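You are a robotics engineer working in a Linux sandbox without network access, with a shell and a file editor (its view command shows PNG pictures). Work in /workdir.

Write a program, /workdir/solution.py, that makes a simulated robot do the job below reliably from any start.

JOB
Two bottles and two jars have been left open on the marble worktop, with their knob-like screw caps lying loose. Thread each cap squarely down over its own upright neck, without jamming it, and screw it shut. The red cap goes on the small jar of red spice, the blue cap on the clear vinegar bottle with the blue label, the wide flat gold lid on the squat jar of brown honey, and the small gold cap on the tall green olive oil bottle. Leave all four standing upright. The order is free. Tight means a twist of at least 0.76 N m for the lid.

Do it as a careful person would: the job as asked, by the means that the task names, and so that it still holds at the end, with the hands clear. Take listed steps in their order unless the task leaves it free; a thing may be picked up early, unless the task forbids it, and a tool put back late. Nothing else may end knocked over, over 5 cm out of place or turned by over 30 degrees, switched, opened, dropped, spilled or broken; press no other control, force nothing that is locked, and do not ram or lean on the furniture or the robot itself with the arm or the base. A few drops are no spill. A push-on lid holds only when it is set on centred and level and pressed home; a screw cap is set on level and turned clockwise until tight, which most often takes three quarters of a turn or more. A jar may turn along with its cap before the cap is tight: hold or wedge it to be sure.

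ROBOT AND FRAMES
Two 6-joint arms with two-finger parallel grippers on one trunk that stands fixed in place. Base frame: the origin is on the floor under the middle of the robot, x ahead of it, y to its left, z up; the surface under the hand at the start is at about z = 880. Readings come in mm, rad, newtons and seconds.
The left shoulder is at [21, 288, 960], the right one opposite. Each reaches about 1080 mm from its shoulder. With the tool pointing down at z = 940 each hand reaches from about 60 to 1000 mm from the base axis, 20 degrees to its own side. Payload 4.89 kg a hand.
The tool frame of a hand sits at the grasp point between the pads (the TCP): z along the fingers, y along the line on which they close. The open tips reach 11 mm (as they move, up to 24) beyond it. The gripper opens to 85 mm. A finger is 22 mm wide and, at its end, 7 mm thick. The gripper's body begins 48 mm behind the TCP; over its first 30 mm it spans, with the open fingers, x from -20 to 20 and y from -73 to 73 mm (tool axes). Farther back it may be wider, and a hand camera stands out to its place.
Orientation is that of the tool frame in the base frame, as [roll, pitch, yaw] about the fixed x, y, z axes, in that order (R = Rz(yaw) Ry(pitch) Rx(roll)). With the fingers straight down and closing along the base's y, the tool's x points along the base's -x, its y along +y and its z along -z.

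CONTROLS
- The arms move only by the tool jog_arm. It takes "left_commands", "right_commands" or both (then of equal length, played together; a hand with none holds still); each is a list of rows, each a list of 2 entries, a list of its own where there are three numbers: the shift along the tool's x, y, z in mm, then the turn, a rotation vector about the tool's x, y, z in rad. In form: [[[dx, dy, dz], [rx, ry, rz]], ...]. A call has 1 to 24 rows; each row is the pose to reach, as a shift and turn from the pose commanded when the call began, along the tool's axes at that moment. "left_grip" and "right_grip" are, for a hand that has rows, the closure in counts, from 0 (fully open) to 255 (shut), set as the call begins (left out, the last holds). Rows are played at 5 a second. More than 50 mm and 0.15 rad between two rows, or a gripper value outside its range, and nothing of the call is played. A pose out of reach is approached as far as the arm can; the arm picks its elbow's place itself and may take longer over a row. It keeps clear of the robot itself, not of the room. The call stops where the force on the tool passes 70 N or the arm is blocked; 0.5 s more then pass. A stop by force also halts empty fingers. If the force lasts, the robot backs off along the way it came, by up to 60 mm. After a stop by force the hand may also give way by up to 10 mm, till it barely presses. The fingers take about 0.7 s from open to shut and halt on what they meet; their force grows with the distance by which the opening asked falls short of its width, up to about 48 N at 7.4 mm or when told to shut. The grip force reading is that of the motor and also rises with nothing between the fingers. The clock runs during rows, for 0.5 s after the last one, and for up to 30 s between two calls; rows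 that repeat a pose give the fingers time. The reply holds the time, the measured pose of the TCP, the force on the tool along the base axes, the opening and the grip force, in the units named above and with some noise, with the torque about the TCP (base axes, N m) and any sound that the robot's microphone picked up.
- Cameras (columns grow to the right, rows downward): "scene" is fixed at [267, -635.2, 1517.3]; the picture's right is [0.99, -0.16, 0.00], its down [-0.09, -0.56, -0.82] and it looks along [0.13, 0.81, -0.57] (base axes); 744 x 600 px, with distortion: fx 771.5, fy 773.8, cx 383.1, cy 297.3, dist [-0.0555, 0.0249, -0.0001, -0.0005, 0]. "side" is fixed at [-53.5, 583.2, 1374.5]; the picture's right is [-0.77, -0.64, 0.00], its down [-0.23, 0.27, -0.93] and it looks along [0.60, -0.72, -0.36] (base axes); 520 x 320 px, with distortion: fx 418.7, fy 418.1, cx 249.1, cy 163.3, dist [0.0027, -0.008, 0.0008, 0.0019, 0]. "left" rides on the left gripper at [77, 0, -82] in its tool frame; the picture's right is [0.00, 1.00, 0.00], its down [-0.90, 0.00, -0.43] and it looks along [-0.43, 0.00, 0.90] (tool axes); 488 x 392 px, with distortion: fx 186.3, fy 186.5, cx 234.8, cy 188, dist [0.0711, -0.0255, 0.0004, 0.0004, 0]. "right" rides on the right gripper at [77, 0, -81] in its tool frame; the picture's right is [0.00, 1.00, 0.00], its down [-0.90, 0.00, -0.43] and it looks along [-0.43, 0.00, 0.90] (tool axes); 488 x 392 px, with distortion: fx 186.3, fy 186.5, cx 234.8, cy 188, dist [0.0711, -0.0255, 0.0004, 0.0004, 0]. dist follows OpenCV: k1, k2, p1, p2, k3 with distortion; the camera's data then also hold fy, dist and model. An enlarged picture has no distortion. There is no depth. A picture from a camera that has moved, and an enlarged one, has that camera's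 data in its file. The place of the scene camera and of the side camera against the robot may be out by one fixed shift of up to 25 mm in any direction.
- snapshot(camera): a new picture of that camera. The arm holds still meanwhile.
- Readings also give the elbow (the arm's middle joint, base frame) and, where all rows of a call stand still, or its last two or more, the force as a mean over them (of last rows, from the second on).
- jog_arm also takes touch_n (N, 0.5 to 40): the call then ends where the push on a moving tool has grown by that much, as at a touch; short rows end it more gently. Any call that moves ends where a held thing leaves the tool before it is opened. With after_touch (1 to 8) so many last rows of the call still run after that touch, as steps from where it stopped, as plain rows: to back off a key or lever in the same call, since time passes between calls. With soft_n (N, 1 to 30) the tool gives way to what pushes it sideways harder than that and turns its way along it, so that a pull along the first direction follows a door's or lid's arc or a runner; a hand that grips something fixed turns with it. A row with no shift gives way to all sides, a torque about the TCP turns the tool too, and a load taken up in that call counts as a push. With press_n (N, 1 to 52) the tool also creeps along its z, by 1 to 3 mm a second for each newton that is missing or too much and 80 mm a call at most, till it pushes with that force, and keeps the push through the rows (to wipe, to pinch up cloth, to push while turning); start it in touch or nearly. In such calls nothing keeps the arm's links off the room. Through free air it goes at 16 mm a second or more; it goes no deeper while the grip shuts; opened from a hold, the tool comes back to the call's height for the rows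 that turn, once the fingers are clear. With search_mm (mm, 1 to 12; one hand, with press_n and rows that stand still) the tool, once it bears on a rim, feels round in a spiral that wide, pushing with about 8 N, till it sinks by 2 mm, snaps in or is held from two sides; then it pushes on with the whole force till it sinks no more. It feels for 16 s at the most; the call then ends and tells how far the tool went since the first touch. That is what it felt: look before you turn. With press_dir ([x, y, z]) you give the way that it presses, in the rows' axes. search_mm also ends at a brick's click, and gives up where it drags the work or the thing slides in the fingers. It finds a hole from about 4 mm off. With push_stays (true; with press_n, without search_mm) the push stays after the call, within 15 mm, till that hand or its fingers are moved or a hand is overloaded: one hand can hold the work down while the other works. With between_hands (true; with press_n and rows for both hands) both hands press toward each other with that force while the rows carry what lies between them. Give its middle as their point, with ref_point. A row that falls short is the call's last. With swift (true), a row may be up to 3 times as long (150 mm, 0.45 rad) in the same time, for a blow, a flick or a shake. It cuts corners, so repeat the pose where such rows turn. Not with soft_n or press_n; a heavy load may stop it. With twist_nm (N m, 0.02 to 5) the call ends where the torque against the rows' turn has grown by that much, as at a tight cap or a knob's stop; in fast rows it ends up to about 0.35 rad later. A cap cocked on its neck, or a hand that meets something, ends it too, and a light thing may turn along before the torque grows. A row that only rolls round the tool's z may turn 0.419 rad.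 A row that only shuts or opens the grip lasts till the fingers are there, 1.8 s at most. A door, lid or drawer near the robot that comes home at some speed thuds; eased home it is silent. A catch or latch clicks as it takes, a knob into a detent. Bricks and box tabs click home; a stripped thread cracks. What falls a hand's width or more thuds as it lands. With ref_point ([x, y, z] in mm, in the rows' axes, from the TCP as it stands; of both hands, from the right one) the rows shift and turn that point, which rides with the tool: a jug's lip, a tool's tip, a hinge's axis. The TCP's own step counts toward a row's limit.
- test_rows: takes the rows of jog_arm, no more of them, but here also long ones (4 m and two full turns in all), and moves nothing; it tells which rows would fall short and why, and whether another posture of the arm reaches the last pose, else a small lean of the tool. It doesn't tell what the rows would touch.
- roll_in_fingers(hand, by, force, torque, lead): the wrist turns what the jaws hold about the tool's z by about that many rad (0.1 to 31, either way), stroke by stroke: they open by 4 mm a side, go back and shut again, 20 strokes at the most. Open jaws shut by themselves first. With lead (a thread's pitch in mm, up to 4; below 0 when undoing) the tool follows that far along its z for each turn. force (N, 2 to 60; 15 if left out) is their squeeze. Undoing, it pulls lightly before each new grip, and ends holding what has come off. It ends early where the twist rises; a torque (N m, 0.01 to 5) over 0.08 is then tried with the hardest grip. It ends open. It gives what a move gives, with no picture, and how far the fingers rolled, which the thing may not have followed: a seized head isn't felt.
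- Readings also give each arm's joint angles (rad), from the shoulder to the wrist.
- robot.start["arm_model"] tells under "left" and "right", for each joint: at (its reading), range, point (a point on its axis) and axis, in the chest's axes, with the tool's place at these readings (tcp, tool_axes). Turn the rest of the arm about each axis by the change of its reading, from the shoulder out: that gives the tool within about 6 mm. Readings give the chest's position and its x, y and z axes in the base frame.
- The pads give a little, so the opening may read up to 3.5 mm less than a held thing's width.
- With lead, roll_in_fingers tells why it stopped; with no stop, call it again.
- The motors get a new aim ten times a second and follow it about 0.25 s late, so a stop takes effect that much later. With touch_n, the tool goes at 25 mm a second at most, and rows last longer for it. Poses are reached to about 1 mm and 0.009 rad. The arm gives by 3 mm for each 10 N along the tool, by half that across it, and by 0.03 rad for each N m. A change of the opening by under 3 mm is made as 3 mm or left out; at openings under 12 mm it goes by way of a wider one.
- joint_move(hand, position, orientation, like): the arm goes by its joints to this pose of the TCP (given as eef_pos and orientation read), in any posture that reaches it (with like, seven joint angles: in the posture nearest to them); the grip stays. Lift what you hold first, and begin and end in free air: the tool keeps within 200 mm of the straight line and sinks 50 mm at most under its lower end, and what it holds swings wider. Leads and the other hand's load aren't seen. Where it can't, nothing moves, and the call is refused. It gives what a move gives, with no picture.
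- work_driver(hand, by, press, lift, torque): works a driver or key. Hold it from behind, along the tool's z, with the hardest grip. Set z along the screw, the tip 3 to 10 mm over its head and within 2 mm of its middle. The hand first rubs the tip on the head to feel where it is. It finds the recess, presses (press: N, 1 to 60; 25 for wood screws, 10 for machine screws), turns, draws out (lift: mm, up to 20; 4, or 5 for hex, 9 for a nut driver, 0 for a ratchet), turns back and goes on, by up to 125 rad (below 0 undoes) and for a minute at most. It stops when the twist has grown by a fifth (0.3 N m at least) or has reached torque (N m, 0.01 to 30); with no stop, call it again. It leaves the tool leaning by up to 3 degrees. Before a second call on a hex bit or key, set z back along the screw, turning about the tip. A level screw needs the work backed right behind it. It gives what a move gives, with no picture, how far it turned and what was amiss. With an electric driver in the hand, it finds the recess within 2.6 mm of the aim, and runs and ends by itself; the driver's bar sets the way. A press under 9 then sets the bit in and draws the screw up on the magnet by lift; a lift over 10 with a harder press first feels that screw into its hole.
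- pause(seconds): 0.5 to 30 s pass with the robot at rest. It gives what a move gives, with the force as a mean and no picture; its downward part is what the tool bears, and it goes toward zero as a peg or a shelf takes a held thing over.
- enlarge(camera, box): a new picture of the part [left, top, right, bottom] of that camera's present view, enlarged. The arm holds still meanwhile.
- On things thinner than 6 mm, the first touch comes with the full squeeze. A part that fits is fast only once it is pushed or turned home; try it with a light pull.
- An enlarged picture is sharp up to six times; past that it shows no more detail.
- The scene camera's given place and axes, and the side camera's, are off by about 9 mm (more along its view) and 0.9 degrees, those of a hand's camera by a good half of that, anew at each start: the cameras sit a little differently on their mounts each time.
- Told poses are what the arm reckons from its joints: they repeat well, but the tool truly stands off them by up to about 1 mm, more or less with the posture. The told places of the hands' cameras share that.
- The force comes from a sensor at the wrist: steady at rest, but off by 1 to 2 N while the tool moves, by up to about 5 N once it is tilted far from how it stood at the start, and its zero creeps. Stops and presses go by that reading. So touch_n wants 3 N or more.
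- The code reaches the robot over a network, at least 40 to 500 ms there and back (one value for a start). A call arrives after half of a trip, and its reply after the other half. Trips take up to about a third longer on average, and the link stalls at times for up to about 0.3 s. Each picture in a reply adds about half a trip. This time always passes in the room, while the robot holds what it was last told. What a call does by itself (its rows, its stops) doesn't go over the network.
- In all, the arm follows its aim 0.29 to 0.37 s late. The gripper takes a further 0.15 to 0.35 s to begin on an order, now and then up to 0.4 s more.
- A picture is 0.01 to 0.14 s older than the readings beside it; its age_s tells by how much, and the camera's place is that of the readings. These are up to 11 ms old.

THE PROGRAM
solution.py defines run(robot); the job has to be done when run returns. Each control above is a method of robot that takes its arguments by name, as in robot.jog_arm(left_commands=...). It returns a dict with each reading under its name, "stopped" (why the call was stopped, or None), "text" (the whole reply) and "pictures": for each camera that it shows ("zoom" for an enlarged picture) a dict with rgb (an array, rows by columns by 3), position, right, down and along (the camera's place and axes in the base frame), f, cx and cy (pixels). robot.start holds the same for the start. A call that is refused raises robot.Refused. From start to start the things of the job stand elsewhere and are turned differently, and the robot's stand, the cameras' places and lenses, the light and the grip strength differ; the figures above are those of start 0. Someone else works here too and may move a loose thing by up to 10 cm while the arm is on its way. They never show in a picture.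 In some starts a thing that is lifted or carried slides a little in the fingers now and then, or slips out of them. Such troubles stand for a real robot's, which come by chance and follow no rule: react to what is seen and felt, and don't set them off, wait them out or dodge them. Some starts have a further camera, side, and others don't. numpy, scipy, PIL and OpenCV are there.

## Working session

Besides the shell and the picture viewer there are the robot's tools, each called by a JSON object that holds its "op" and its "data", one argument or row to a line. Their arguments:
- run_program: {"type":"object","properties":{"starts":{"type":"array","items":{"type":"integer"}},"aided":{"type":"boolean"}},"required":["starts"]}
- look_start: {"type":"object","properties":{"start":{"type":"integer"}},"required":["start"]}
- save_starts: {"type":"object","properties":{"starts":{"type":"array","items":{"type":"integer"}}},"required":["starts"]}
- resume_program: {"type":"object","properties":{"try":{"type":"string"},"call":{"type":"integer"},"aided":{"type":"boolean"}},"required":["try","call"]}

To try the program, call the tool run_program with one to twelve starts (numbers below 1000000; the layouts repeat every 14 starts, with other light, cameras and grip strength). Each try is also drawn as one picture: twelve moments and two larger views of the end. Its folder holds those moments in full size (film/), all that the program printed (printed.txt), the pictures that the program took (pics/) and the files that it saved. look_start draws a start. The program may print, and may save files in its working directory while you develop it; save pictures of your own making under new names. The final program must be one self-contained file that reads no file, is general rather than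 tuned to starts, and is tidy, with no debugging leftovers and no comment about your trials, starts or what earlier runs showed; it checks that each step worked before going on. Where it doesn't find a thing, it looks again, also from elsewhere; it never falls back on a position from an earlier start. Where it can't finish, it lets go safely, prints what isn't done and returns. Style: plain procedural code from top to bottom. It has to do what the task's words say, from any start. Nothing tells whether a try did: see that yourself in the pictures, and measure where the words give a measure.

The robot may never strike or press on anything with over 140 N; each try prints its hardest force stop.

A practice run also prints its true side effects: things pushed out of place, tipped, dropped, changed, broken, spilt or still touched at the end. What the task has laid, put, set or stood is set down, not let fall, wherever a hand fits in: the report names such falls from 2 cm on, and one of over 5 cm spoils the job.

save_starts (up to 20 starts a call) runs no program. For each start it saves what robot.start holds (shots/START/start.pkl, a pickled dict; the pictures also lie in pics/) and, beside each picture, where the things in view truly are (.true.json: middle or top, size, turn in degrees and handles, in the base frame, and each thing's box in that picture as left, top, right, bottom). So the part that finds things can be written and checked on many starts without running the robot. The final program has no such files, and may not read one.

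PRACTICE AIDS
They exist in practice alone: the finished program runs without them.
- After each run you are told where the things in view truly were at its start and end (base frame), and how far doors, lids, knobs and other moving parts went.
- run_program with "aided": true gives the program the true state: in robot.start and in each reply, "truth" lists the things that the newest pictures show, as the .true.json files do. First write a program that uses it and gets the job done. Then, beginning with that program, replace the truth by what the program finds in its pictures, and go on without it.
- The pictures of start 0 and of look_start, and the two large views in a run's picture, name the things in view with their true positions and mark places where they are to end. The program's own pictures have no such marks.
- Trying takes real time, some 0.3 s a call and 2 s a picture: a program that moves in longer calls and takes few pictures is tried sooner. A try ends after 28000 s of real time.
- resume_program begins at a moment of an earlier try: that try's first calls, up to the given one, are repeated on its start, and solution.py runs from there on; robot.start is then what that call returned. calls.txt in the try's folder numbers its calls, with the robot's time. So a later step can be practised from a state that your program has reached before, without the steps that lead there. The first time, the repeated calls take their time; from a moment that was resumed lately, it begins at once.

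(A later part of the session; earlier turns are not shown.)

{"op": "run_program", "data": {
  "starts": [14,15,18,19,20,21,22,23,24,25,26,27],
  "aided": true
}}

```text
start 14: the program ran to its end; ended at 838 s after 412 calls; force stops 0; side effects: none; picture: runs/018_start14/film.png
truly, at the start (base frame, mm): spice jar middle [447.0, -11.0, 930.0], turned 130.0 degrees; honey jar middle [536.0, 95.0, 928.0], turned -90.0 degrees; bottle of white vinegar middle [492.0, -223.0, 996.0], turned 58.0 degrees; olive oil bottle middle [522.0, 183.0, 1024.0], turned -110.0 degrees; lid middle [370.0, -100.0, 889.0], turned 90.0 degrees; lid middle [380.0, 150.0, 887.0], turned 90.0 degrees; lid middle [380.0, 270.0, 890.0], turned 90.0 degrees; lid middle [370.0, 40.0, 889.0], turned 90.0 degrees
truly, at the end (base frame, mm): spice jar middle [447.0, -12.0, 930.0], turned 124.0 degrees; honey jar middle [536.0, 95.0, 928.0], turned -92.0 degrees; bottle of white vinegar middle [492.0, -222.0, 996.0], turned 57.0 degrees; olive oil bottle middle [509.0, 222.0, 1024.0], turned -110.0 degrees; lid middle [509.0, 222.0, 1161.0], turned 145.0 degrees; pepper mill top middle [600.0, -590.0, 1009.0], turned to 0.0 degrees (shut 0.0, open 360.0); salt mill top middle [610.0, -510.0, 1009.0], turned to 0.0 degrees (shut 0.0, open 360.0); lid middle [492.0, -222.0, 1107.0], turned -77.0 degrees
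truly, parts that move: salt mill top turns from 0 (shut) to 360 (open) degrees: 0 at the start, 0 to 0 on the way, 0 at the end; dial turns from 0 (shut) to 355 (open) degrees: 0 at the start, 0 to 0 on the way, 0 at the end; pepper mill top turns from 0 (shut) to 360 (open) degrees: 0 at the start, 0 to 0 on the way, 0 at the end; garlic press lever turns from 0 (shut) to 140 (open) degrees: -0 at the start, -0 to -0 on the way, -0 at the end
The blue cap is tight on the vinegar bottle.
The red cap is tight on the spice jar.
The small gold cap is tight on the oil bottle.
The gold lid is tight on the honey jar.

start 15: the program ran to its end; ended at 867 s after 393 calls; force stops 0; side effects: none; picture: runs/018_start15/film.png
truly, at the start (base frame, mm): spice jar middle [459.0, -149.0, 930.0], turned 146.0 degrees; honey jar middle [511.0, -24.0, 928.0], turned 99.0 degrees; bottle of white vinegar middle [521.0, -358.0, 996.0], turned -21.0 degrees; olive oil bottle middle [529.0, 199.0, 1024.0], turned -112.0 degrees; lid middle [380.0, 170.0, 890.0], turned 90.0 degrees; lid middle [370.0, -200.0, 889.0], turned 90.0 degrees; lid middle [380.0, 50.0, 887.0], turned 90.0 degrees; lid middle [370.0, -60.0, 889.0], turned 90.0 degrees; egg middle [630.0, -291.0, 904.0], turned 77.0 degrees; egg middle [629.0, -346.0, 904.0], turned 77.0 degrees
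truly, at the end (base frame, mm): spice jar middle [459.0, -150.0, 930.0], turned 144.0 degrees; honey jar middle [511.0, -24.0, 928.0], turned 98.0 degrees; bottle of white vinegar middle [521.0, -357.0, 996.0], turned -25.0 degrees; olive oil bottle middle [528.0, 199.0, 1024.0], turned -113.0 degrees; lid middle [521.0, -357.0, 1107.0], turned -80.0 degrees; salt mill top middle [610.0, -610.0, 1009.0], turned to 0.0 degrees (shut 0.0, open 360.0); lid middle [528.0, 199.0, 1161.0], turned -131.0 degrees; pepper mill top middle [600.0, -690.0, 1009.0], turned to 0.0 degrees (shut 0.0, open 360.0)
truly, parts that move: dial turns from 0 (shut) to 355 (open) degrees: 0 at the start, 0 to 0 on the way, 0 at the end; salt mill top turns from 0 (shut) to 360 (open) degrees: 0 at the start, 0 to 0 on the way, 0 at the end; pepper mill top turns from 0 (shut) to 360 (open) degrees: 0 at the start, 0 to 0 on the way, 0 at the end
The blue cap is tight on the vinegar bottle.
The red cap is tight on the spice jar.
The small gold cap is tight on the oil bottle.
The gold lid is tight on the honey jar.

start 18: the program ran to its end; ended at 1454 s after 712 calls; force stops 0; side effects: none; picture: runs/018_start18/film.png
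truly, at the start (base frame, mm): spice jar middle [442.0, -123.0, 930.0], turned 28.0 degrees; honey jar middle [474.0, 6.0, 928.0], turned -170.0 degrees; bottle of white vinegar middle [449.0, -247.0, 996.0], turned 113.0 degrees; olive oil bottle middle [494.0, 206.0, 1024.0], turned 177.0 degrees; lid middle [380.0, 100.0, 887.0], turned 90.0 degrees; lid middle [380.0, 220.0, 890.0], turned 90.0 degrees; lid middle [370.0, -150.0, 889.0], turned 90.0 degrees; lid middle [370.0, -10.0, 889.0], turned 90.0 degrees
truly, at the end (base frame, mm): spice jar middle [443.0, -123.0, 930.0], turned 24.0 degrees; honey jar middle [473.0, 5.0, 928.0], turned -175.0 degrees; bottle of white vinegar middle [447.0, -248.0, 996.0], turned 108.0 degrees; olive oil bottle middle [494.0, 206.0, 1024.0], turned 176.0 degrees; lid middle [447.0, -248.0, 1107.0], turned -86.0 degrees; lid middle [494.0, 206.0, 1161.0], turned 141.0 degrees; salt mill top middle [610.0, -560.0, 1009.0], turned to 0.0 degrees (shut 0.0, open 360.0); pepper mill top middle [600.0, -640.0, 1009.0], turned to 0.0 degrees (shut 0.0, open 360.0)
truly, parts that move: dial turns from 0 (shut) to 355 (open) degrees: 0 at the start, 0 to 0 on the way, 0 at the end; salt mill top turns from 0 (shut) to 360 (open) degrees: 0 at the start, 0 to 0 on the way, 0 at the end; pepper mill top turns from 0 (shut) to 360 (open) degrees: 0 at the start, 0 to 0 on the way, 0 at the end; garlic press lever turns from 0 (shut) to 140 (open) degrees: -0 at the start, -0 to -0 on the way, -0 at the end
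Trouble: the blue cap does not sit squarely
Trouble: the gold lid does not sit squarely
The blue cap is tight on the vinegar bottle.
The red cap is tight on the spice jar.
The small gold cap is tight on the oil bottle.
The gold lid is tight on the honey jar.

start 19: the program ran to its end; ended at 671 s after 361 calls; force stops 0; side effects: spice is still touched; spice/cap is still touched; picture: runs/018_start19/film.png
truly, at the start (base frame, mm): spice jar middle [438.0, -89.0, 930.0], turned -4.0 degrees; honey jar middle [425.0, 116.0, 928.0], turned -168.0 degrees; bottle of white vinegar middle [442.0, -307.0, 996.0], turned 134.0 degrees; olive oil bottle middle [494.0, 224.0, 1024.0], turned 94.0 degrees; lid middle [320.0, -150.0, 889.0], turned 90.0 degrees; lid middle [330.0, 220.0, 890.0], turned 90.0 degrees; glass scraps bowl middle [610.0, 205.0, 913.0], turned 90.0 degrees; lid middle [330.0, 100.0, 887.0], turned 90.0 degrees; lid middle [320.0, -10.0, 889.0], turned 90.0 degrees; egg middle [580.0, -241.0, 904.0], turned 77.0 degrees
truly, at the end (base frame, mm): spice jar middle [439.0, -91.0, 930.0], turned -6.0 degrees; honey jar middle [425.0, 116.0, 928.0], turned -168.0 degrees; bottle of white vinegar middle [442.0, -307.0, 996.0], turned 132.0 degrees; olive oil bottle middle [494.0, 224.0, 1024.0], turned 94.0 degrees; lid middle [439.0, -91.0, 974.0], turned 152.0 degrees; egg middle [580.0, -241.0, 904.0], turned 77.0 degrees; lid middle [330.0, 100.0, 887.0], turned 90.0 degrees; lid middle [442.0, -307.0, 1107.0], turned -90.0 degrees; egg dish middle [615.0, -260.0, 894.0], turned 90.0 degrees; egg middle [579.0, -295.0, 904.0], turned 77.0 degrees; egg middle [646.0, -241.0, 904.0], turned 80.0 degrees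; egg middle [646.0, -295.0, 904.0], turned 78.0 degrees; lid middle [330.0, 220.0, 890.0], turned 90.0 degrees; glass scraps bowl middle [610.0, 205.0, 913.0], turned 90.0 degrees; granite pestle middle [520.0, -435.0, 898.0], turned 90.0 degrees; granite mortar middle [607.0, -435.0, 913.0], turned 90.0 degrees
truly, parts that move: dial turns from 0 (shut) to 355 (open) degrees: 0 at the start, 0 to 0 on the way, 0 at the end; garlic press lever turns from 0 (shut) to 140 (open) degrees: -0 at the start, -0 to -0 on the way, -0 at the end; salt mill top turns from 0 (shut) to 360 (open) degrees: 0 at the start, 0 to 0 on the way, 0 at the end; pepper mill top turns from 0 (shut) to 360 (open) degrees: 0 at the start, 0 to 0 on the way, 0 at the end
Trouble: the red cap does not sit squarely
Trouble: the fingers missed the red cap
Trouble: the fingers missed the red cap
Trouble: the fingers missed the red cap
ile "solution.py", line 1215, in run
    print('Trouble:', trouble)
    ~~~~~^^^^^^^^^^^^^^^^^^^^^
  File "solution.py", line 1235, in print
    if DBG_S['troubles'] >= DBG_MAX_TROUBLES: raise ValueError('stop')
                                              ^^^^^^^^^^^^^^^^^^^^^^^^
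ValueError: stop

start 20: the program ran to its end; ended at 521 s after 263 calls; force stops 0; side effects: vinegar is still touched; picture: runs/018_start20/film.png
truly, at the start (base frame, mm): spice jar middle [425.0, -143.0, 930.0], turned 20.0 degrees; honey jar middle [496.0, 22.0, 928.0], turned -7.0 degrees; bottle of white vinegar middle [411.0, -436.0, 996.0], turned 111.0 degrees; olive oil bottle middle [441.0, 154.0, 1024.0], turned 99.0 degrees; lid middle [330.0, 170.0, 890.0], turned 90.0 degrees; lid middle [330.0, 50.0, 887.0], turned 90.0 degrees; lid middle [320.0, -200.0, 889.0], turned 90.0 degrees; lid middle [320.0, -60.0, 889.0], turned 90.0 degrees; glass scraps bowl middle [610.0, 155.0, 913.0], turned 90.0 degrees
truly, at the end (base frame, mm): spice jar middle [425.0, -143.0, 930.0], turned 20.0 degrees; honey jar middle [496.0, 22.0, 928.0], turned -7.0 degrees; bottle of white vinegar middle [410.0, -435.0, 997.0], turned 104.0 degrees; olive oil bottle middle [441.0, 154.0, 1024.0], turned 99.0 degrees; lid middle [410.0, -435.0, 1108.0], turned -116.0 degrees; granite pestle middle [520.0, -485.0, 898.0], turned 90.0 degrees; egg middle [579.0, -346.0, 904.0], turned 77.0 degrees; granite mortar middle [607.0, -485.0, 913.0], turned 90.0 degrees; egg middle [580.0, -291.0, 904.0], turned 77.0 degrees; salt mill top middle [560.0, -610.0, 1009.0], turned to 0.0 degrees (shut 0.0, open 360.0); salt mill middle [560.0, -610.0, 934.0], turned 90.0 degrees; egg dish middle [615.0, -310.0, 894.0], turned 90.0 degrees; egg middle [646.0, -345.0, 904.0], turned 78.0 degrees; egg middle [646.0, -292.0, 904.0], turned 80.0 degrees; garlic bulb middle [640.0, -595.0, 906.0], turned 90.0 degrees; pepper mill top middle [550.0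, -690.0, 1009.0], turned to 0.0 degrees (shut 0.0, open 360.0)
truly, parts that move: dial turns from 0 (shut) to 355 (open) degrees: 0 at the start, 0 to 0 on the way, 0 at the end; garlic press lever turns from 0 (shut) to 140 (open) degrees: -0 at the start, -0 to -0 on the way, -0 at the end; salt mill top turns from 0 (shut) to 360 (open) degrees: 0 at the start, 0 to 0 on the way, 0 at the end; pepper mill top turns from 0 (shut) to 360 (open) degrees: 0 at the start, 0 to 0 on the way, 0 at the end
Trouble: the blue cap does not sit squarely
Trouble: the fingers missed the blue cap
Trouble: the fingers missed the blue cap
Trouble: the fingers missed the blue cap
ile "solution.py", line 1215, in run
    print('Trouble:', trouble)
    ~~~~~^^^^^^^^^^^^^^^^^^^^^
  File "solution.py", line 1235, in print
    if DBG_S['troubles'] >= DBG_MAX_TROUBLES: raise ValueError('stop')
                                              ^^^^^^^^^^^^^^^^^^^^^^^^
ValueError: stop

start 21: the program ran to its end; ended at 1049 s after 544 calls; force stops 0; side effects: honey is still touched; honey/cap is still touched; picture: runs/018_start21/film.png
truly, at the start (base frame, mm): spice jar middle [420.0, -23.0, 930.0], turned -122.0 degrees; honey jar middle [512.0, 136.0, 928.0], turned 77.0 degrees; bottle of white vinegar middle [478.0, -279.0, 996.0], turned -65.0 degrees; olive oil bottle middle [509.0, 303.0, 1024.0], turned 57.0 degrees; lid middle [370.0, -100.0, 889.0], turned 90.0 degrees; lid middle [370.0, 40.0, 889.0], turned 90.0 degrees
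truly, at the end (base frame, mm): spice jar middle [421.0, -24.0, 930.0], turned -124.0 degrees; honey jar middle [512.0, 133.0, 928.0], turned 73.0 degrees; bottle of white vinegar middle [477.0, -279.0, 996.0], turned -67.0 degrees; olive oil bottle middle [509.0, 303.0, 1024.0], turned 56.0 degrees; lid middle [512.0, 133.0, 973.0], turned 131.0 degrees; lid middle [421.0, -24.0, 974.0], turned 160.0 degrees; glass scraps bowl middle [660.0, 255.0, 913.0], turned 90.0 degrees; lid middle [509.0, 303.0, 1161.0], turned 112.0 degrees; ramekin middle [790.0, 235.0, 903.0], turned 90.0 degrees; egg middle [630.0, -191.0, 904.0], turned 77.0 degrees; dial middle [760.0, 380.0, 928.0], turned to 0.0 degrees (shut 0.0, open 355.0); kitchen timer middle [760.0, 380.0, 897.0], turned 70.0 degrees; silicone spatula middle [855.0, 70.0, 886.0], turned -89.0 degrees; egg middle [696.0, -192.0, 904.0], turned 80.0 degrees; egg dish middle [665.0, -210.0, 894.0], turned 90.0 degrees; egg middle [629.0, -246.0, 904.0], turned 77.0 degrees
truly, parts that move: salt mill top turns from 0 (shut) to 360 (open) degrees: 0 at the start, 0 to 0 on the way, 0 at the end; dial turns from 0 (shut) to 355 (open) degrees: 0 at the start, 0 to 0 on the way, 0 at the end; pepper mill top turns from 0 (shut) to 360 (open) degrees: 0 at the start, 0 to 0 on the way, 0 at the end
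Trouble: the gold lid does not sit squarely
Trouble: the fingers missed the gold lid
Trouble: the fingers missed the gold lid
Trouble: the fingers missed the gold lid
ile "solution.py", line 1215, in run
    print('Trouble:', trouble)
    ~~~~~^^^^^^^^^^^^^^^^^^^^^
  File "solution.py", line 1235, in print
    if DBG_S['troubles'] >= DBG_MAX_TROUBLES: raise ValueError('stop')
                                              ^^^^^^^^^^^^^^^^^^^^^^^^
ValueError: stop

start 22: the program ran to its end; ended at 897 s after 461 calls; force stops 0; side effects: olive oil/cap is still touched; picture: runs/018_start22/film.png
truly, at the start (base frame, mm): spice jar middle [417.0, -205.0, 930.0], turned -116.0 degrees; honey jar middle [437.0, -57.0, 928.0], turned 104.0 degrees; bottle of white vinegar middle [416.0, -394.0, 996.0], turned 152.0 degrees; olive oil bottle middle [481.0, 121.0, 1024.0], turned 143.0 degrees; salt mill top middle [560.0, -610.0, 1009.0], turned to 0.0 degrees (shut 0.0, open 360.0); egg middle [579.0, -345.0, 904.0], turned 77.0 degrees; egg middle [580.0, -291.0, 904.0], turned 77.0 degrees; granite pestle middle [520.0, -485.0, 898.0], turned 90.0 degrees; lid middle [330.0, 50.0, 887.0], turned 90.0 degrees; egg middle [646.0, -345.0, 904.0], turned 78.0 degrees; egg dish middle [615.0, -310.0, 894.0], turned 90.0 degrees; granite mortar middle [607.0, -485.0, 913.0], turned 90.0 degrees; egg middle [647.0, -291.0, 904.0], turned 80.0 degrees; lid middle [320.0, -200.0, 889.0], turned 90.0 degrees; lid middle [330.0, 170.0, 890.0], turned 90.0 degrees; lid middle [320.0, -60.0, 889.0], turned 90.0 degrees
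truly, at the end (base frame, mm): spice jar middle [418.0, -209.0, 930.0], turned -136.0 degrees; honey jar middle [437.0, -57.0, 928.0], turned 104.0 degrees; bottle of white vinegar middle [416.0, -394.0, 996.0], turned 151.0 degrees; olive oil bottle middle [481.0, 121.0, 1024.0], turned 143.0 degrees; lid middle [386.0, -542.0, 1312.0], turned 16.0 degrees; lid middle [330.0, 50.0, 887.0], turned 90.0 degrees; glass scraps bowl middle [610.0, 155.0, 913.0], turned 90.0 degrees; lid middle [416.0, -394.0, 1107.0], turned -152.0 degrees; dial middle [710.0, 280.0, 928.0], turned to 0.0 degrees (shut 0.0, open 355.0); kitchen timer middle [710.0, 280.0, 897.0], turned 70.0 degrees; ramekin middle [740.0, 135.0, 903.0], turned 90.0 degrees; salt mill top middle [560.0, -610.0, 1009.0], turned to 0.0 degrees (shut 0.0, open 360.0); lid middle [418.0, -209.0, 974.0], turned 176.0 degrees; pepper mill top middle [550.0, -690.0, 1009.0], turned to 0.0 degrees (shut 0.0, open 360.0); kitchen scale middle [650.0, 470.0, 889.0], turned 90.0 degrees; salt mill middle [560.0, -610.0, 934.0], turned 90.0 degrees
truly, parts that move: salt mill top turns from 0 (shut) to 360 (open) degrees: 0 at the start, 0 to 0 on the way, 0 at the end; dial turns from 0 (shut) to 355 (open) degrees: 0 at the start, 0 to 0 on the way, 0 at the end; garlic press lever turns from 0 (shut) to 140 (open) degrees: -0 at the start, -0 to -0 on the way, -0 at the end; pepper mill top turns from 0 (shut) to 360 (open) degrees: 0 at the start, 0 to 0 on the way, 0 at the end
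Trouble: an arm fell short of its pose
Trouble: the red cap does not sit squarely
Trouble: an arm fell short of its pose
Trouble: an arm fell short of its pose
ile "solution.py", line 1215, in run
    print('Trouble:', trouble)
    ~~~~~^^^^^^^^^^^^^^^^^^^^^
  File "solution.py", line 1235, in print
    if DBG_S['troubles'] >= DBG_MAX_TROUBLES: raise ValueError('stop')
                                              ^^^^^^^^^^^^^^^^^^^^^^^^
ValueError: stop

start 23: the program ran to its end; ended at 771 s after 403 calls; force stops 0; side effects: none; picture: runs/018_start23/film.png
truly, at the start (base frame, mm): spice jar middle [437.0, -4.0, 930.0], turned -49.0 degrees; honey jar middle [504.0, 150.0, 928.0], turned 84.0 degrees; bottle of white vinegar middle [471.0, -332.0, 996.0], turned -178.0 degrees; olive oil bottle middle [470.0, 273.0, 1024.0], turned 108.0 degrees; lid middle [370.0, -150.0, 889.0], turned 90.0 degrees; lid middle [370.0, -10.0, 889.0], turned 90.0 degrees; lid middle [380.0, 220.0, 890.0], turned 90.0 degrees
truly, at the end (base frame, mm): spice jar middle [438.0, -5.0, 930.0], turned -56.0 degrees; honey jar middle [503.0, 150.0, 928.0], turned 74.0 degrees; bottle of white vinegar middle [471.0, -332.0, 996.0], turned -179.0 degrees; olive oil bottle middle [469.0, 273.0, 1024.0], turned 108.0 degrees; lid middle [471.0, -332.0, 1107.0], turned -90.0 degrees; lid middle [469.0, 273.0, 1161.0], turned 109.0 degrees; salt mill top middle [610.0, -560.0, 1009.0], turned to 0.0 degrees (shut 0.0, open 360.0); pepper mill top middle [600.0, -640.0, 1009.0], turned to 0.0 degrees (shut 0.0, open 360.0)
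truly, parts that move: dial turns from 0 (shut) to 355 (open) degrees: 0 at the start, 0 to 0 on the way, 0 at the end; salt mill top turns from 0 (shut) to 360 (open) degrees: 0 at the start, 0 to 0 on the way, 0 at the end; pepper mill top turns from 0 (shut) to 360 (open) degrees: 0 at the start, 0 to 0 on the way, 0 at the end; kitchen scale tare button slides from 0 (shut) to 2 (open) mm: -0 at the start, -0 to -0 on the way, -0 at the end
The blue cap is tight on the vinegar bottle.
The red cap is tight on the spice jar.
The small gold cap is tight on the oil bottle.
The gold lid is tight on the honey jar.

start 24: the program ran to its end; ended at 1083 s after 499 calls; force stops 0; side effects: none; picture: runs/018_start24/film.png
truly, at the start (base frame, mm): spice jar middle [375.0, -76.0, 930.0], turned 163.0 degrees; honey jar middle [469.0, 72.0, 928.0], turned 107.0 degrees; bottle of white vinegar middle [404.0, -204.0, 996.0], turned 110.0 degrees; olive oil bottle middle [457.0, 187.0, 1024.0], turned -175.0 degrees; lid middle [330.0, 220.0, 890.0], turned 90.0 degrees; lid middle [330.0, 100.0, 887.0], turned 90.0 degrees
truly, at the end (base frame, mm): spice jar middle [375.0, -76.0, 930.0], turned 154.0 degrees; honey jar middle [468.0, 72.0, 928.0], turned 94.0 degrees; bottle of white vinegar middle [403.0, -205.0, 996.0], turned 105.0 degrees; olive oil bottle middle [444.0, 226.0, 1024.0], turned -175.0 degrees; lid middle [444.0, 226.0, 1161.0], turned 114.0 degrees; salt mill top middle [560.0, -560.0, 1009.0], turned to 0.0 degrees (shut 0.0, open 360.0); pepper mill top middle [550.0, -640.0, 1009.0], turned to 0.0 degrees (shut 0.0, open 360.0); lid middle [403.0, -205.0, 1107.0], turned 117.0 degrees; salt mill middle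 [560.0, -560.0, 934.0], turned 90.0 degrees; pepper mill middle [550.0, -640.0, 934.0], turned 90.0 degrees
truly, parts that move: dial turns from 0 (shut) to 355 (open) degrees: 0 at the start, 0 to 0 on the way, 0 at the end; garlic press lever turns from 0 (shut) to 140 (open) degrees: -0 at the start, -0 to -0 on the way, -0 at the end; salt mill top turns from 0 (shut) to 360 (open) degrees: 0 at the start, 0 to 0 on the way, 0 at the end; pepper mill top turns from 0 (shut) to 360 (open) degrees: 0 at the start, 0 to 0 on the way, 0 at the end
Trouble: an arm fell short of its pose
The blue cap is tight on the vinegar bottle.
The red cap is tight on the spice jar.
The small gold cap is tight on the oil bottle.
The gold lid is tight on the honey jar.

start 25: the program ran to its end; ended at 1165 s after 655 calls; force stops 0; side effects: olive oil is still touched; picture: runs/018_start25/film.png
truly, at the start (base frame, mm): spice jar middle [316.0, -121.0, 930.0], turned -16.0 degrees; honey jar middle [442.0, 59.0, 928.0], turned -61.0 degrees; bottle of white vinegar middle [326.0, -394.0, 996.0], turned 157.0 degrees; olive oil bottle middle [422.0, 203.0, 1024.0], turned 161.0 degrees; lid middle [330.0, 170.0, 890.0], turned 90.0 degrees; lid middle [330.0, 50.0, 887.0], turned 90.0 degrees; lid middle [320.0, -200.0, 889.0], turned 90.0 degrees; egg middle [580.0, -291.0, 904.0], turned 77.0 degrees; egg middle [579.0, -346.0, 904.0], turned 77.0 degrees; lid middle [320.0, -60.0, 889.0], turned 90.0 degrees; glass scraps bowl middle [610.0, 155.0, 913.0], turned 90.0 degrees; egg middle [646.0, -292.0, 904.0], turned 80.0 degrees; egg dish middle [615.0, -310.0, 894.0], turned 90.0 degrees
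truly, at the end (base frame, mm): spice jar middle [316.0, -122.0, 930.0], turned -19.0 degrees; honey jar middle [442.0, 59.0, 928.0], turned -61.0 degrees; bottle of white vinegar middle [321.0, -397.0, 996.0], turned 152.0 degrees; olive oil bottle middle [422.0, 203.0, 1024.0], turned 161.0 degrees; lid middle [422.0, 203.0, 1162.0], turned -172.0 degrees; lid middle [330.0, 50.0, 887.0], turned 90.0 degrees; glass scraps bowl middle [610.0, 155.0, 913.0], turned 90.0 degrees; dial middle [710.0, 280.0, 928.0], turned to 0.0 degrees (shut 0.0, open 355.0); kitchen timer middle [710.0, 280.0, 897.0], turned 70.0 degrees; lid middle [316.0, -122.0, 974.0], turned 29.0 degrees; ramekin middle [740.0, 135.0, 903.0], turned 90.0 degrees; kitchen scale middle [650.0, 470.0, 889.0], turned 90.0 degrees
truly, parts that move: dial turns from 0 (shut) to 355 (open) degrees: 0 at the start, 0 to 0 on the way, 0 at the end; garlic press lever turns from 0 (shut) to 140 (open) degrees: -0 at the start, -0 to -0 on the way, -0 at the end; salt mill top turns from 0 (shut) to 360 (open) degrees: 0 at the start, 0 to 0 on the way, 0 at the end; pepper mill top turns from 0 (shut) to 360 (open) degrees: 0 at the start, 0 to 0 on the way, 0 at the end
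Trouble: the blue cap does not sit squarely
Trouble: the blue cap does not sit squarely
Trouble: the fingers missed the blue cap
Trouble: the small gold cap does not sit squarely
ile "solution.py", line 1215, in run
    print('Trouble:', trouble)
    ~~~~~^^^^^^^^^^^^^^^^^^^^^
  File "solution.py", line 1235, in print
    if DBG_S['troubles'] >= DBG_MAX_TROUBLES: raise ValueError('stop')
                                              ^^^^^^^^^^^^^^^^^^^^^^^^
ValueError: stop

start 26: the program ran to its end; ended at 789 s after 435 calls; force stops 0; side effects: olive oil is still touched; picture: runs/018_start26/film.png
truly, at the start (base frame, mm): spice jar middle [397.0, -49.0, 930.0], turned -150.0 degrees; honey jar middle [479.0, 134.0, 928.0], turned -102.0 degrees; bottle of white vinegar middle [500.0, -59.0, 996.0], turned -126.0 degrees; olive oil bottle middle [434.0, 267.0, 1024.0], turned 168.0 degrees; lid middle [320.0, -150.0, 889.0], turned 90.0 degrees; lid middle [320.0, -10.0, 889.0], turned 90.0 degrees; lid middle [330.0, 220.0, 890.0], turned 90.0 degrees; lid middle [330.0, 100.0, 887.0], turned 90.0 degrees
truly, at the end (base frame, mm): spice jar middle [396.0, -50.0, 930.0], turned -156.0 degrees; honey jar middle [479.0, 134.0, 928.0], turned -102.0 degrees; bottle of white vinegar middle [500.0, -59.0, 996.0], turned -128.0 degrees; olive oil bottle middle [434.0, 267.0, 1024.0], turned 168.0 degrees; lid middle [434.0, 267.0, 1162.0], turned -162.0 degrees; glass scraps bowl middle [610.0, 205.0, 913.0], turned 90.0 degrees; lid middle [330.0, 100.0, 887.0], turned 90.0 degrees; dial middle [710.0, 330.0, 928.0], turned to 0.0 degrees (shut 0.0, open 355.0); lid middle [396.0, -50.0, 974.0], turned 149.0 degrees;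 kitchen timer middle [710.0, 330.0, 897.0], turned 70.0 degrees; lid middle [500.0, -59.0, 1107.0], turned -116.0 degrees; ramekin middle [740.0, 185.0, 903.0], turned 90.0 degrees; kitchen scale middle [650.0, 520.0, 889.0], turned 90.0 degrees
truly, parts that move: dial turns from 0 (shut) to 355 (open) degrees: 0 at the start, 0 to 0 on the way, 0 at the end; garlic press lever turns from 0 (shut) to 140 (open) degrees: -0 at the start, -0 to -0 on the way, -0 at the end; salt mill top turns from 0 (shut) to 360 (open) degrees: 0 at the start, 0 to 0 on the way, 0 at the end; pepper mill top turns from 0 (shut) to 360 (open) degrees: 0 at the start, 0 to 0 on the way, 0 at the end
Trouble: the small gold cap does not sit squarely
Trouble: the fingers missed the small gold cap
Trouble: the fingers missed the small gold cap
Trouble: the fingers missed the small gold cap
ile "solution.py", line 1215, in run
    print('Trouble:', trouble)
    ~~~~~^^^^^^^^^^^^^^^^^^^^^
  File "solution.py", line 1235, in print
    if DBG_S['troubles'] >= DBG_MAX_TROUBLES: raise ValueError('stop')
                                              ^^^^^^^^^^^^^^^^^^^^^^^^
ValueError: stop

start 27: the program ran to its end; ended at 822 s after 401 calls; force stops 0; side effects: none; picture: runs/018_start27/film.png
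truly, at the start (base frame, mm): spice jar middle [305.0, -86.0, 930.0], turned -77.0 degrees; honey jar middle [446.0, -30.0, 928.0], turned 62.0 degrees; bottle of white vinegar middle [422.0, -285.0, 996.0], turned -104.0 degrees; olive oil bottle middle [444.0, 114.0, 1024.0], turned -81.0 degrees; lid middle [320.0, -150.0, 889.0], turned 90.0 degrees; lid middle [330.0, 100.0, 887.0], turned 90.0 degrees; lid middle [330.0, 220.0, 890.0], turned 90.0 degrees; lid middle [320.0, -10.0, 889.0], turned 90.0 degrees; egg middle [580.0, -241.0, 904.0], turned 77.0 degrees; glass scraps bowl middle [610.0, 205.0, 913.0], turned 90.0 degrees
truly, at the end (base frame, mm): spice jar middle [305.0, -87.0, 930.0], turned -87.0 degrees; honey jar middle [445.0, -30.0, 928.0], turned 60.0 degrees; bottle of white vinegar middle [421.0, -285.0, 996.0], turned -105.0 degrees; olive oil bottle middle [444.0, 113.0, 1024.0], turned -81.0 degrees; lid middle [421.0, -285.0, 1107.0], turned -135.0 degrees; salt mill top middle [560.0, -560.0, 1009.0], turned to 0.0 degrees (shut 0.0, open 360.0); pepper mill top middle [550.0, -640.0, 1009.0], turned to 0.0 degrees (shut 0.0, open 360.0); salt mill middle [560.0, -560.0, 934.0], turned 90.0 degrees; pepper mill middle [550.0, -640.0, 934.0], turned 90.0 degrees
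truly, parts that move: dial turns from 0 (shut) to 355 (open) degrees: 0 at the start, 0 to 0 on the way, 0 at the end; garlic press lever turns from 0 (shut) to 140 (open) degrees: -0 at the start, -0 to -0 on the way, -0 at the end; salt mill top turns from 0 (shut) to 360 (open) degrees: 0 at the start, 0 to 0 on the way, 0 at the end; pepper mill top turns from 0 (shut) to 360 (open) degrees: 0 at the start, 0 to 0 on the way, 0 at the end
The blue cap is tight on the vinegar bottle.
The red cap is tight on the spice jar.
The small gold cap is tight on the oil bottle.
The gold lid is tight on the honey jar.
```

```bash
cd /workdir/runs; for d in 018_*; do echo "== $d $(grep -h '^TOP' $d/log.txt | tr '\n' ' ')"; done; grep -B6 -A1 "^TOP" 018_start20/log.txt | cut -c1-330 | head -40
```

```text
== 018_start14 TOP 4.4 TOP 5.0 TOP 5.4 TOP 3.5 
== 018_start15 TOP 6.6 TOP 3.0 TOP 3.6 TOP 4.6 
== 018_start18 TOP 8.3 TOP 12.2 TOP 7.3 TOP 3.2 TOP 5.7 TOP 8.4 TOP 5.8 TOP 3.6 
== 018_start19 TOP 4.7 TOP 8.6 TOP 15.0 TOP 16.4 TOP 17.7 
== 018_start20 TOP 10.5 TOP 14.7 TOP 19.7 TOP 20.1 
== 018_start21 TOP 7.1 TOP 3.3 TOP 4.7 TOP 16.9 TOP 17.4 TOP 18.6 TOP 17.8 
== 018_start22 TOP 5.7 TOP 11.4 TOP 5.4 TOP 2.6 
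== 018_start23 TOP 3.7 TOP 2.9 TOP 5.5 TOP 4.0 
== 018_start24 TOP 3.3 TOP 4.9 TOP 3.5 TOP 3.8 
== 018_start25 TOP 14.2 TOP 12.2 TOP 13.7 TOP 15.8 TOP 9.0 TOP 7.8 TOP 2.6 TOP 13.4 
== 018_start26 TOP 2.1 TOP 3.3 TOP 11.2 TOP 18.8 TOP 18.4 TOP 18.9 
== 018_start27 TOP 3.3 TOP 3.6 TOP 3.6 TOP 1.9 
TIGHTEN True
C 103 213.4 top_of_cap/grip {'right_grip': 122}  (l F2 g64) R[410.7, -435.5, 1126.5] y-2.52 F[0.3, 0.0, 0.0] T0.0 g44.1/0 egg!(579,-346,904,77,94) egg!(580,-291,904,77,94) egg!(646,-345,904,78,94) egg!(646,-292,904,80,93) 
C 104 214.9 top_of_cap/rise/glide   (l F3 g64) R[410.6, -435.2, 1163.1] y-2.52 F[-0.1, 0.2, -0.2] T-0.01 g44.1/0 blue:(410,-436,1108,-116,0) egg!(579,-346,904,77,94) egg!(580,-291,904,77,94) egg!(646,-345,904,78,94) egg!(646,-292,904,80,93) 
C 105 216.7 top_of_cap/grip {'right_grip': 255}  (l F3 g64) R[410.6, -435.2, 1163.0] y-2.52 F[0.0, 0.1, 0.0] T-0.02 g0.0/33 egg!(579,-346,904,77,94) egg!(580,-291,904,77,94) egg!(646,-345,904,78,94) egg!(646,-292,904,80,93) 
C 106 220.0 top_of_cap/press {'press_n': 5}  (l F2 g64) R[410.7, -435.0, 1147.5] y-2.52 F[-0.2, 0.2, 0.5] T0.01 g0.0/33 egg!(579,-346,904,77,94) egg!(580,-291,904,77,94) egg!(646,-345,904,78,94) egg!(646,-292,904,80,93) 
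C 107 221.5 top_of_cap/rise/glide   (l F3 g64) R[410.9, -435.2, 1172.8] y-2.52 F[0.2, 0.1, -0.1] T-0.01 g0.0/34 egg!(579,-346,904,77,94) egg!(580,-291,904,77,94) egg!(646,-345,904,78,94) egg!(646,-292,904,80,93) 
TOP 10.5
PRINT Trouble: the blue cap does not sit squarely
--
C 148 297.0 take_cap_off/hold_vessel/shut_on/grip {'left_grip': 255}  L[406.2, -429.4, 980.7] y-1.06 F[1.4, -3.3, -0.4] T0.0 g63.5/44 (r F1 g85) bottle of:(410,-436,997,104,0) blue:(410,-436,1108,-116,0) egg!(579,-346,904,77,94) egg!(580,-291,904,77,94) egg!(646,-345,904,78,94) egg!(646,-292,904,80,93) 
C 149 301.1 take_cap_off/travel   (l F2 g64) R[409.4, -435.6, 1164.5] y1.37 F[0.4, 0.2, 0.8] T0.01 g85.3/0 egg!(579,-346,904,77,94) egg!(580,-291,904,77,94) egg!(646,-345,904,78,94) egg!(646,-292,904,80,93) 
C 150 302.9 take_cap_off/top_of_cap/grip {'right_grip': 122}  (l F2 g64) R[409.4, -435.6, 1164.6] y1.37 F[0.3, 0.0, 0.8] T0.01 g44.1/0 egg!(579,-346,904,77,94) egg!(580,-291,904,77,94) egg!(646,-345,904,78,94) egg!(646,-292,904,80,93) 
C 151 304.6 take_cap_off/top_of_cap/grip {'right_grip': 255}  (l F2 g64) R[409.4, -435.6, 1164.6] y1.37 F[0.2, 0.4, 0.8] T0.01 g0.0/35 egg!(579,-346,904,77,94) egg!(580,-291,904,77,94) egg!(646,-345,904,78,94) egg!(646,-292,904,80,93) 
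C 152 308.0 take_cap_off/top_of_cap/press {'press_n': 5}  (l F2 g64) R[409.3, -435.5, 1151.7] y1.37 F[-0.2, 0.0, 1.2] T0.0 g0.0/36 egg!(579,-346,904,77,94) egg!(580,-291,904,77,94) egg!(646,-345,904,78,94) egg!(646,-292,904,80,93) 
C 153 309.3 take_cap_off/top_of_cap/rise/glide   (l F3 g64) R[408.8, -435.3, 1173.0] y1.37 F[0.2, 0.5, 0.3] T0.0 g0.0/36 egg!(579,-346,904,77,94) egg!(580,-291,904,77,94) egg!(646,-345,904,78,94) egg!(646,-292,904,80,93) 
TOP 14.7
C 154 310.8 take_cap_off/come_down/travel {'right_grip': 122}  (l F2 g64) R[408.8, -435.3, 1173.3] y1.37 F[-0.3, 0.2, 0.1] T0.0 g44.7/0 egg!(579,-346,904,77,94) egg!(580,-291,904,77,94) egg!(646,-345,904,78,94) egg!(646,-292,904,80,93) 
--
C 202 400.7 take_cap_off/hold_vessel/shut_on/grip {'left_grip': 255}  L[406.4, -429.2, 980.3] y-1.13 F[0.8, -1.3, 0.1] T-0.04 g63.5/44 (r F1 g85) bottle of:(410,-435,997,104,0) blue:(410,-435,1108,-116,0) egg!(579,-346,904,77,94) egg!(580,-291,904,77,94) egg!(646,-345,904,78,94) egg!(646,-292,904,80,93) 
C 203 404.9 take_cap_off/travel   (l F2 g64) R[409.6, -434.5, 1165.0] y1.37 F[0.2, 0.5, 0.9] T0.01 g85.3/0 egg!(579,-346,904,77,94) egg!(580,-291,904,77,94) egg!(646,-345,904,78,94) egg!(646,-292,904,80,93) 
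C 204 406.6 take_cap_off/top_of_cap/grip {'right_grip': 122}  (l F2 g64) R[409.6, -434.5, 1165.0] y1.37 F[0.1, 0.5, 1.0] T0.01 g44.4/0 egg!(579,-346,904,77,94) egg!(580,-291,904,77,94) egg!(646,-345,904,78,94) egg!(646,-292,904,80,93) 
C 205 408.3 take_cap_off/top_of_cap/grip {'right_grip': 255}  (l F1 g64) R[409.6, -434.5, 1165.0] y1.37 F[-0.1, 0.4, 0.9] T0.0 g0.0/35 egg!(579,-346,904,77,94) egg!(580,-291,904,77,94) egg!(646,-345,904,78,94) egg!(646,-292,904,80,93) 
C 206 411.6 take_cap_off/top_of_cap/press {'press_n': 5}  (l F4 g64) R[409.6, -434.2, 1156.7] y1.37 F[-0.4, 0.3, 1.1] T0.0 g0.0/36 egg!(579,-346,904,77,94) egg!(580,-291,904,77,94) egg!(646,-345,904,78,94) egg!(646,-292,904,80,93) 
C 207 412.9 take_cap_off/top_of_cap/rise/glide   (l F3 g64) R[409.1, -434.2, 1172.9] y1.37 F[-0.2, -0.2, 0.2] T-0.01 g0.0/35 egg!(579,-346,904,77,94) egg!(580,-291,904,77,94) egg!(646,-345,904,78,94) egg!(646,-292,904,80,93) 
TOP 19.7
C 208 414.5 take_cap_off/come_down/travel {'right_grip': 122}  (l F1 g64) R[408.8, -435.2, 1177.5] y1.38 F[-0.2, -0.1, 0.2] T-0.01 g44.1/0 egg!(579,-346,904,77,94) egg!(580,-291,904,77,94) egg!(646,-345,904,78,94) egg!(646,-292,904,80,93) 
--
C 250 495.9 take_cap_off/hold_vessel/shut_on/grip {'left_grip': 255}  L[406.1, -428.9, 980.2] y-1.03 F[0.1, -2.0, 0.6] T0.09 g63.5/44 (r F1 g85) bottle of:(410,-435,997,104,0) blue:(410,-435,1108,-116,0) egg!(579,-346,904,77,94) egg!(580,-291,904,77,94) egg!(646,-345,904,78,94) egg!(646,-292,904,80,93) 
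C 251 500.0 take_cap_off/travel   (l F5 g64) R[408.3, -435.4, 1164.0] y1.38 F[-0.1, 0.4, 1.1] T-0.01 g85.3/0 egg!(579,-346,904,77,94) egg!(580,-291,904,77,94) egg!(646,-345,904,78,94) egg!(646,-292,904,80,93) 
C 252 501.7 take_cap_off/top_of_cap/grip {'right_grip': 122}  (l F3 g64) R[408.4, -435.4, 1164.0] y1.38 F[-0.1, 0.4, 1.1] T0.0 g44.7/0 blue:(410,-435,1107,-116,0) egg!(579,-346,904,77,94) egg!(580,-291,904,77,94) egg!(646,-345,904,78,94) egg!(646,-292,904,80,93) 
C 253 504.1 take_cap_off/top_of_cap/grip {'right_grip': 255}  (l F3 g64) R[408.4, -435.4, 1164.0] y1.38 F[-0.3, 0.5, 0.9] T0.0 g0.0/30 blue:(410,-435,1108,-116,0) egg!(579,-346,904,77,94) egg!(580,-291,904,77,94) egg!(646,-345,904,78,94) egg!(646,-292,904,80,93) 
C 254 507.4 take_cap_off/top_of_cap/press {'press_n': 5}  (l F3 g64) R[408.5, -435.3, 1157.1] y1.38 F[0.1, 0.0, 1.3] T0.01 g0.0/31 egg!(579,-346,904,77,94) egg!(580,-291,904,77,94) egg!(646,-345,904,78,94) egg!(646,-292,904,80,93) 
C 255 508.8 take_cap_off/top_of_cap/rise/glide   (l F3 g64) R[408.7, -435.1, 1173.1] y1.38 F[-0.2, 0.4, 0.6] T-0.02 g0.0/31 egg!(579,-346,904,77,94) egg!(580,-291,904,77,94) egg!(646,-345,904,78,94) egg!(646,-292,904,80,93) 
TOP 20.1
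C 256 510.3 take_cap_off/come_down/travel {'right_grip': 122}  (l F4 g64) R[409.8, -434.6, 1177.8] y1.37 F[-0.2, 0.5, 0.3] T-0.02 g44.4/0 blue:(410,-435,1107,-116,0) egg!(579,-346,904,77,94) egg!(580,-291,904,77,94) egg!(646,-345,904,78,94) egg!(646,-292,904,80,93) 
```

```bash
cd /workdir/runs && for d in 018_start22 018_start24; do grep -B3 -A1 "fell short" $d/log.txt | cut -c1-600; grep "^PLAN" $d/log.txt; done
```

```text
C 154 286.1 hold_vessel/grip {'right_grip': 54}  (l F0 g39) R[340.6, -217.9, 1156.9] y0.18 F[-3.1, -1.7, 0.8] T0.16 g67.2/0 red:(387,542,1312,133,0) egg!(580,-291,904,77,94) egg!(579,-345,904,77,94) egg!(647,-291,904,80,93) egg!(646,-345,904,78,94) 
C 155 288.2 hold_vessel/glide   (l F1 g39) R[340.2, -218.4, 1047.6] y0.18 F[-3.8, -2.1, 0.0] T0.21 g67.2/0 egg!(580,-291,904,77,94) egg!(579,-345,904,77,94) egg!(647,-291,904,80,93) egg!(646,-345,904,78,94) 
C 156 290.2 hold_vessel/glide {'touch_n': 7}  (l F0 g39) R[340.5, -218.5, 1025.1] y0.18 F[-2.8, -2.5, 0.6] T0.27 g67.2/0 egg!(580,-291,904,77,94) egg!(579,-345,904,77,94) egg!(647,-291,904,80,93) egg!(646,-345,904,78,94) ["right hand out of reach, approached as far as the arm can: row 6 (row 6: the arm would meet the robot's body; short by 6.0 mm and 0.0 rad)"]
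PRINT Trouble: an arm fell short of its pose
TB play:244 < glide:261 < hold_vessel:988 < close_vessel:1140 < next_step:1185 < one_round:1202 < run:1212
--
C 455 887.8 hold_vessel/glide   L[414.0, 170.6, 1081.0] y-0.65 F[2.5, -0.5, -1.2] T-0.02 g85.2/0 (r F1 g32)  
C 456 892.8 hold_vessel/glide {'touch_n': 7}  L[414.1, 170.3, 980.6] y-0.65 F[1.4, 0.1, -1.0] T0.01 g85.2/0 (r F2 g32)  
C 457 893.9 hold_vessel/glide {'touch_n': 7}  L[414.1, 170.3, 976.5] y-0.66 F[1.9, -0.5, -2.2] T0.03 g85.2/0 (r F2 g32)  ["left hand out of reach, approached as far as the arm can: row 2 (row 2: the arm would meet the robot's body; short by 6.0 mm and 0.0 rad)"]
PRINT Trouble: an arm fell short of its pose
TB play:244 < glide:261 < hold_vessel:988 < close_vessel:1140 < next_step:1185 < one_round:1202 < run:1212
C 458 None print {'camera': 'scene'}   ['taken']
C 459 895.2 withdraw/release_vessel/grip {'left_grip': 0}  L[414.1, 170.3, 976.6] y-0.66 F[1.8, -0.1, -2.1] T0.0 g85.2/0 (r F2 g32)  
C 460 896.2 withdraw/release_vessel/glide   L[414.1, 170.3, 976.6] y-0.66 F[2.0, -0.1, -1.7] T-0.02 g85.2/0 (r F2 g32)  ["left hand out of reach, approached as far as the arm can: row 1 (row 1: the arm would meet the robot's body; short by 6.0 mm and 0.0 rad)"]
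PRINT Trouble: an arm fell short of its pose
TB play:244 < glide:261 < release_vessel:1010 < withdraw:1024 < one_round:1192 < run:1212
--
  File "solution.py", line 261, in glide
    stopped = play(state, {hand: poses + poses[-1:]}, **options)
  File "solution.py", line 244, in play
    raise RuntimeError('an arm fell short of its pose')
RuntimeError: an arm fell short of its pose

PLAN vinegar bottle right: 85 az-60 t8 u1 h125 n21 w-0.4 [ 0.98  0.43  1.29  0.01 -1.51 -0.01]
PLAN spice jar left: 79 az10 t8 u1 h56 n21 w-0.75 [ 0.36 -0.72  2.26 -0.17 -1.76  0.03]
PLAN spice jar left: 78 az0 t8 u1 h56 n21 w-0.75 [ 0.73 -0.48  2.18 -0.07 -2.29  0.12]
PLAN spice jar left: 78 az0 t8 u1 h56 n21 w-0.75 [ 0.72 -0.49  2.18 -0.07 -2.28  0.12]
PLAN spice jar left: 78 az0 t8 u1 h56 n21 w-0.75 [ 0.72 -0.49  2.18 -0.07 -2.28  0.12]
PLAN oil bottle right: 85 az-36 t4 u1 h90 n21 w-0.75 [-0.18 -0.61  2.27 -0.01 -0.76 -0.07]
C 72 147.8 hold_vessel/grip {'right_grip': 0}  (l F1 g31) R[320.8, -219.2, 1155.1] y0.16 F[0.1, 0.2, 0.7] T0.0 g85.3/0 egg!(580,-241,904,77,94) egg!(579,-296,904,77,94) egg!(646,-242,904,80,93) egg!(646,-295,904,78,94) 
C 73 149.9 hold_vessel/glide   (l F1 g31) R[320.7, -219.0, 1064.8] y0.16 F[0.1, 0.9, 0.8] T-0.1 g85.3/0 egg!(580,-241,904,77,94) egg!(579,-296,904,77,94) egg!(646,-242,904,80,93) egg!(646,-295,904,78,94) 
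C 74 151.7 hold_vessel/glide {'touch_n': 7}  (l F1 g31) R[320.9, -219.2, 1050.8] y0.16 F[-0.1, 0.6, 0.7] T-0.09 g85.3/0 egg!(580,-241,904,77,94) egg!(579,-296,904,77,94) egg!(646,-242,904,80,93) egg!(646,-295,904,78,94) ["right hand out of reach, approached as far as the arm can: row 4 (row 4: the arm would meet the robot's body; short by 6.0 mm and 0.0 rad)"]
PRINT Trouble: an arm fell short of its pose
TB play:244 < glide:261 < hold_vessel:988 < close_vessel:1140 < next_step:1185 < one_round:1202 < run:1212
PLAN vinegar bottle left: 87 az10 t4 u1 h75 n21 w-0.75 [ 0.44 -0.77  2.32 -0.09 -1.84  0.02]
PLAN vinegar bottle left: 87 az0 t4 u1 h75 n21 w-0.75 [ 0.82 -0.51  2.23  0.05 -2.39  0.07]
PLAN spice jar left: 78 az20 t8 u1 h56 n21 w-0.75 [ 0.89 -0.43  2.15 -0.02 -2.11  0.08]
PLAN oil bottle right: 87 az6 t4 u1 h90 n21 w-0.75 [ 0.79 -0.31  2.12  0.13 -2.46  0.09]
PLAN honey jar None
PLAN honey jar right: 75 az-10 t8 u1 h56 n14 w-0.75 [ 0.82 -0.21  2.01  0.05 -2.21  0.11]
```

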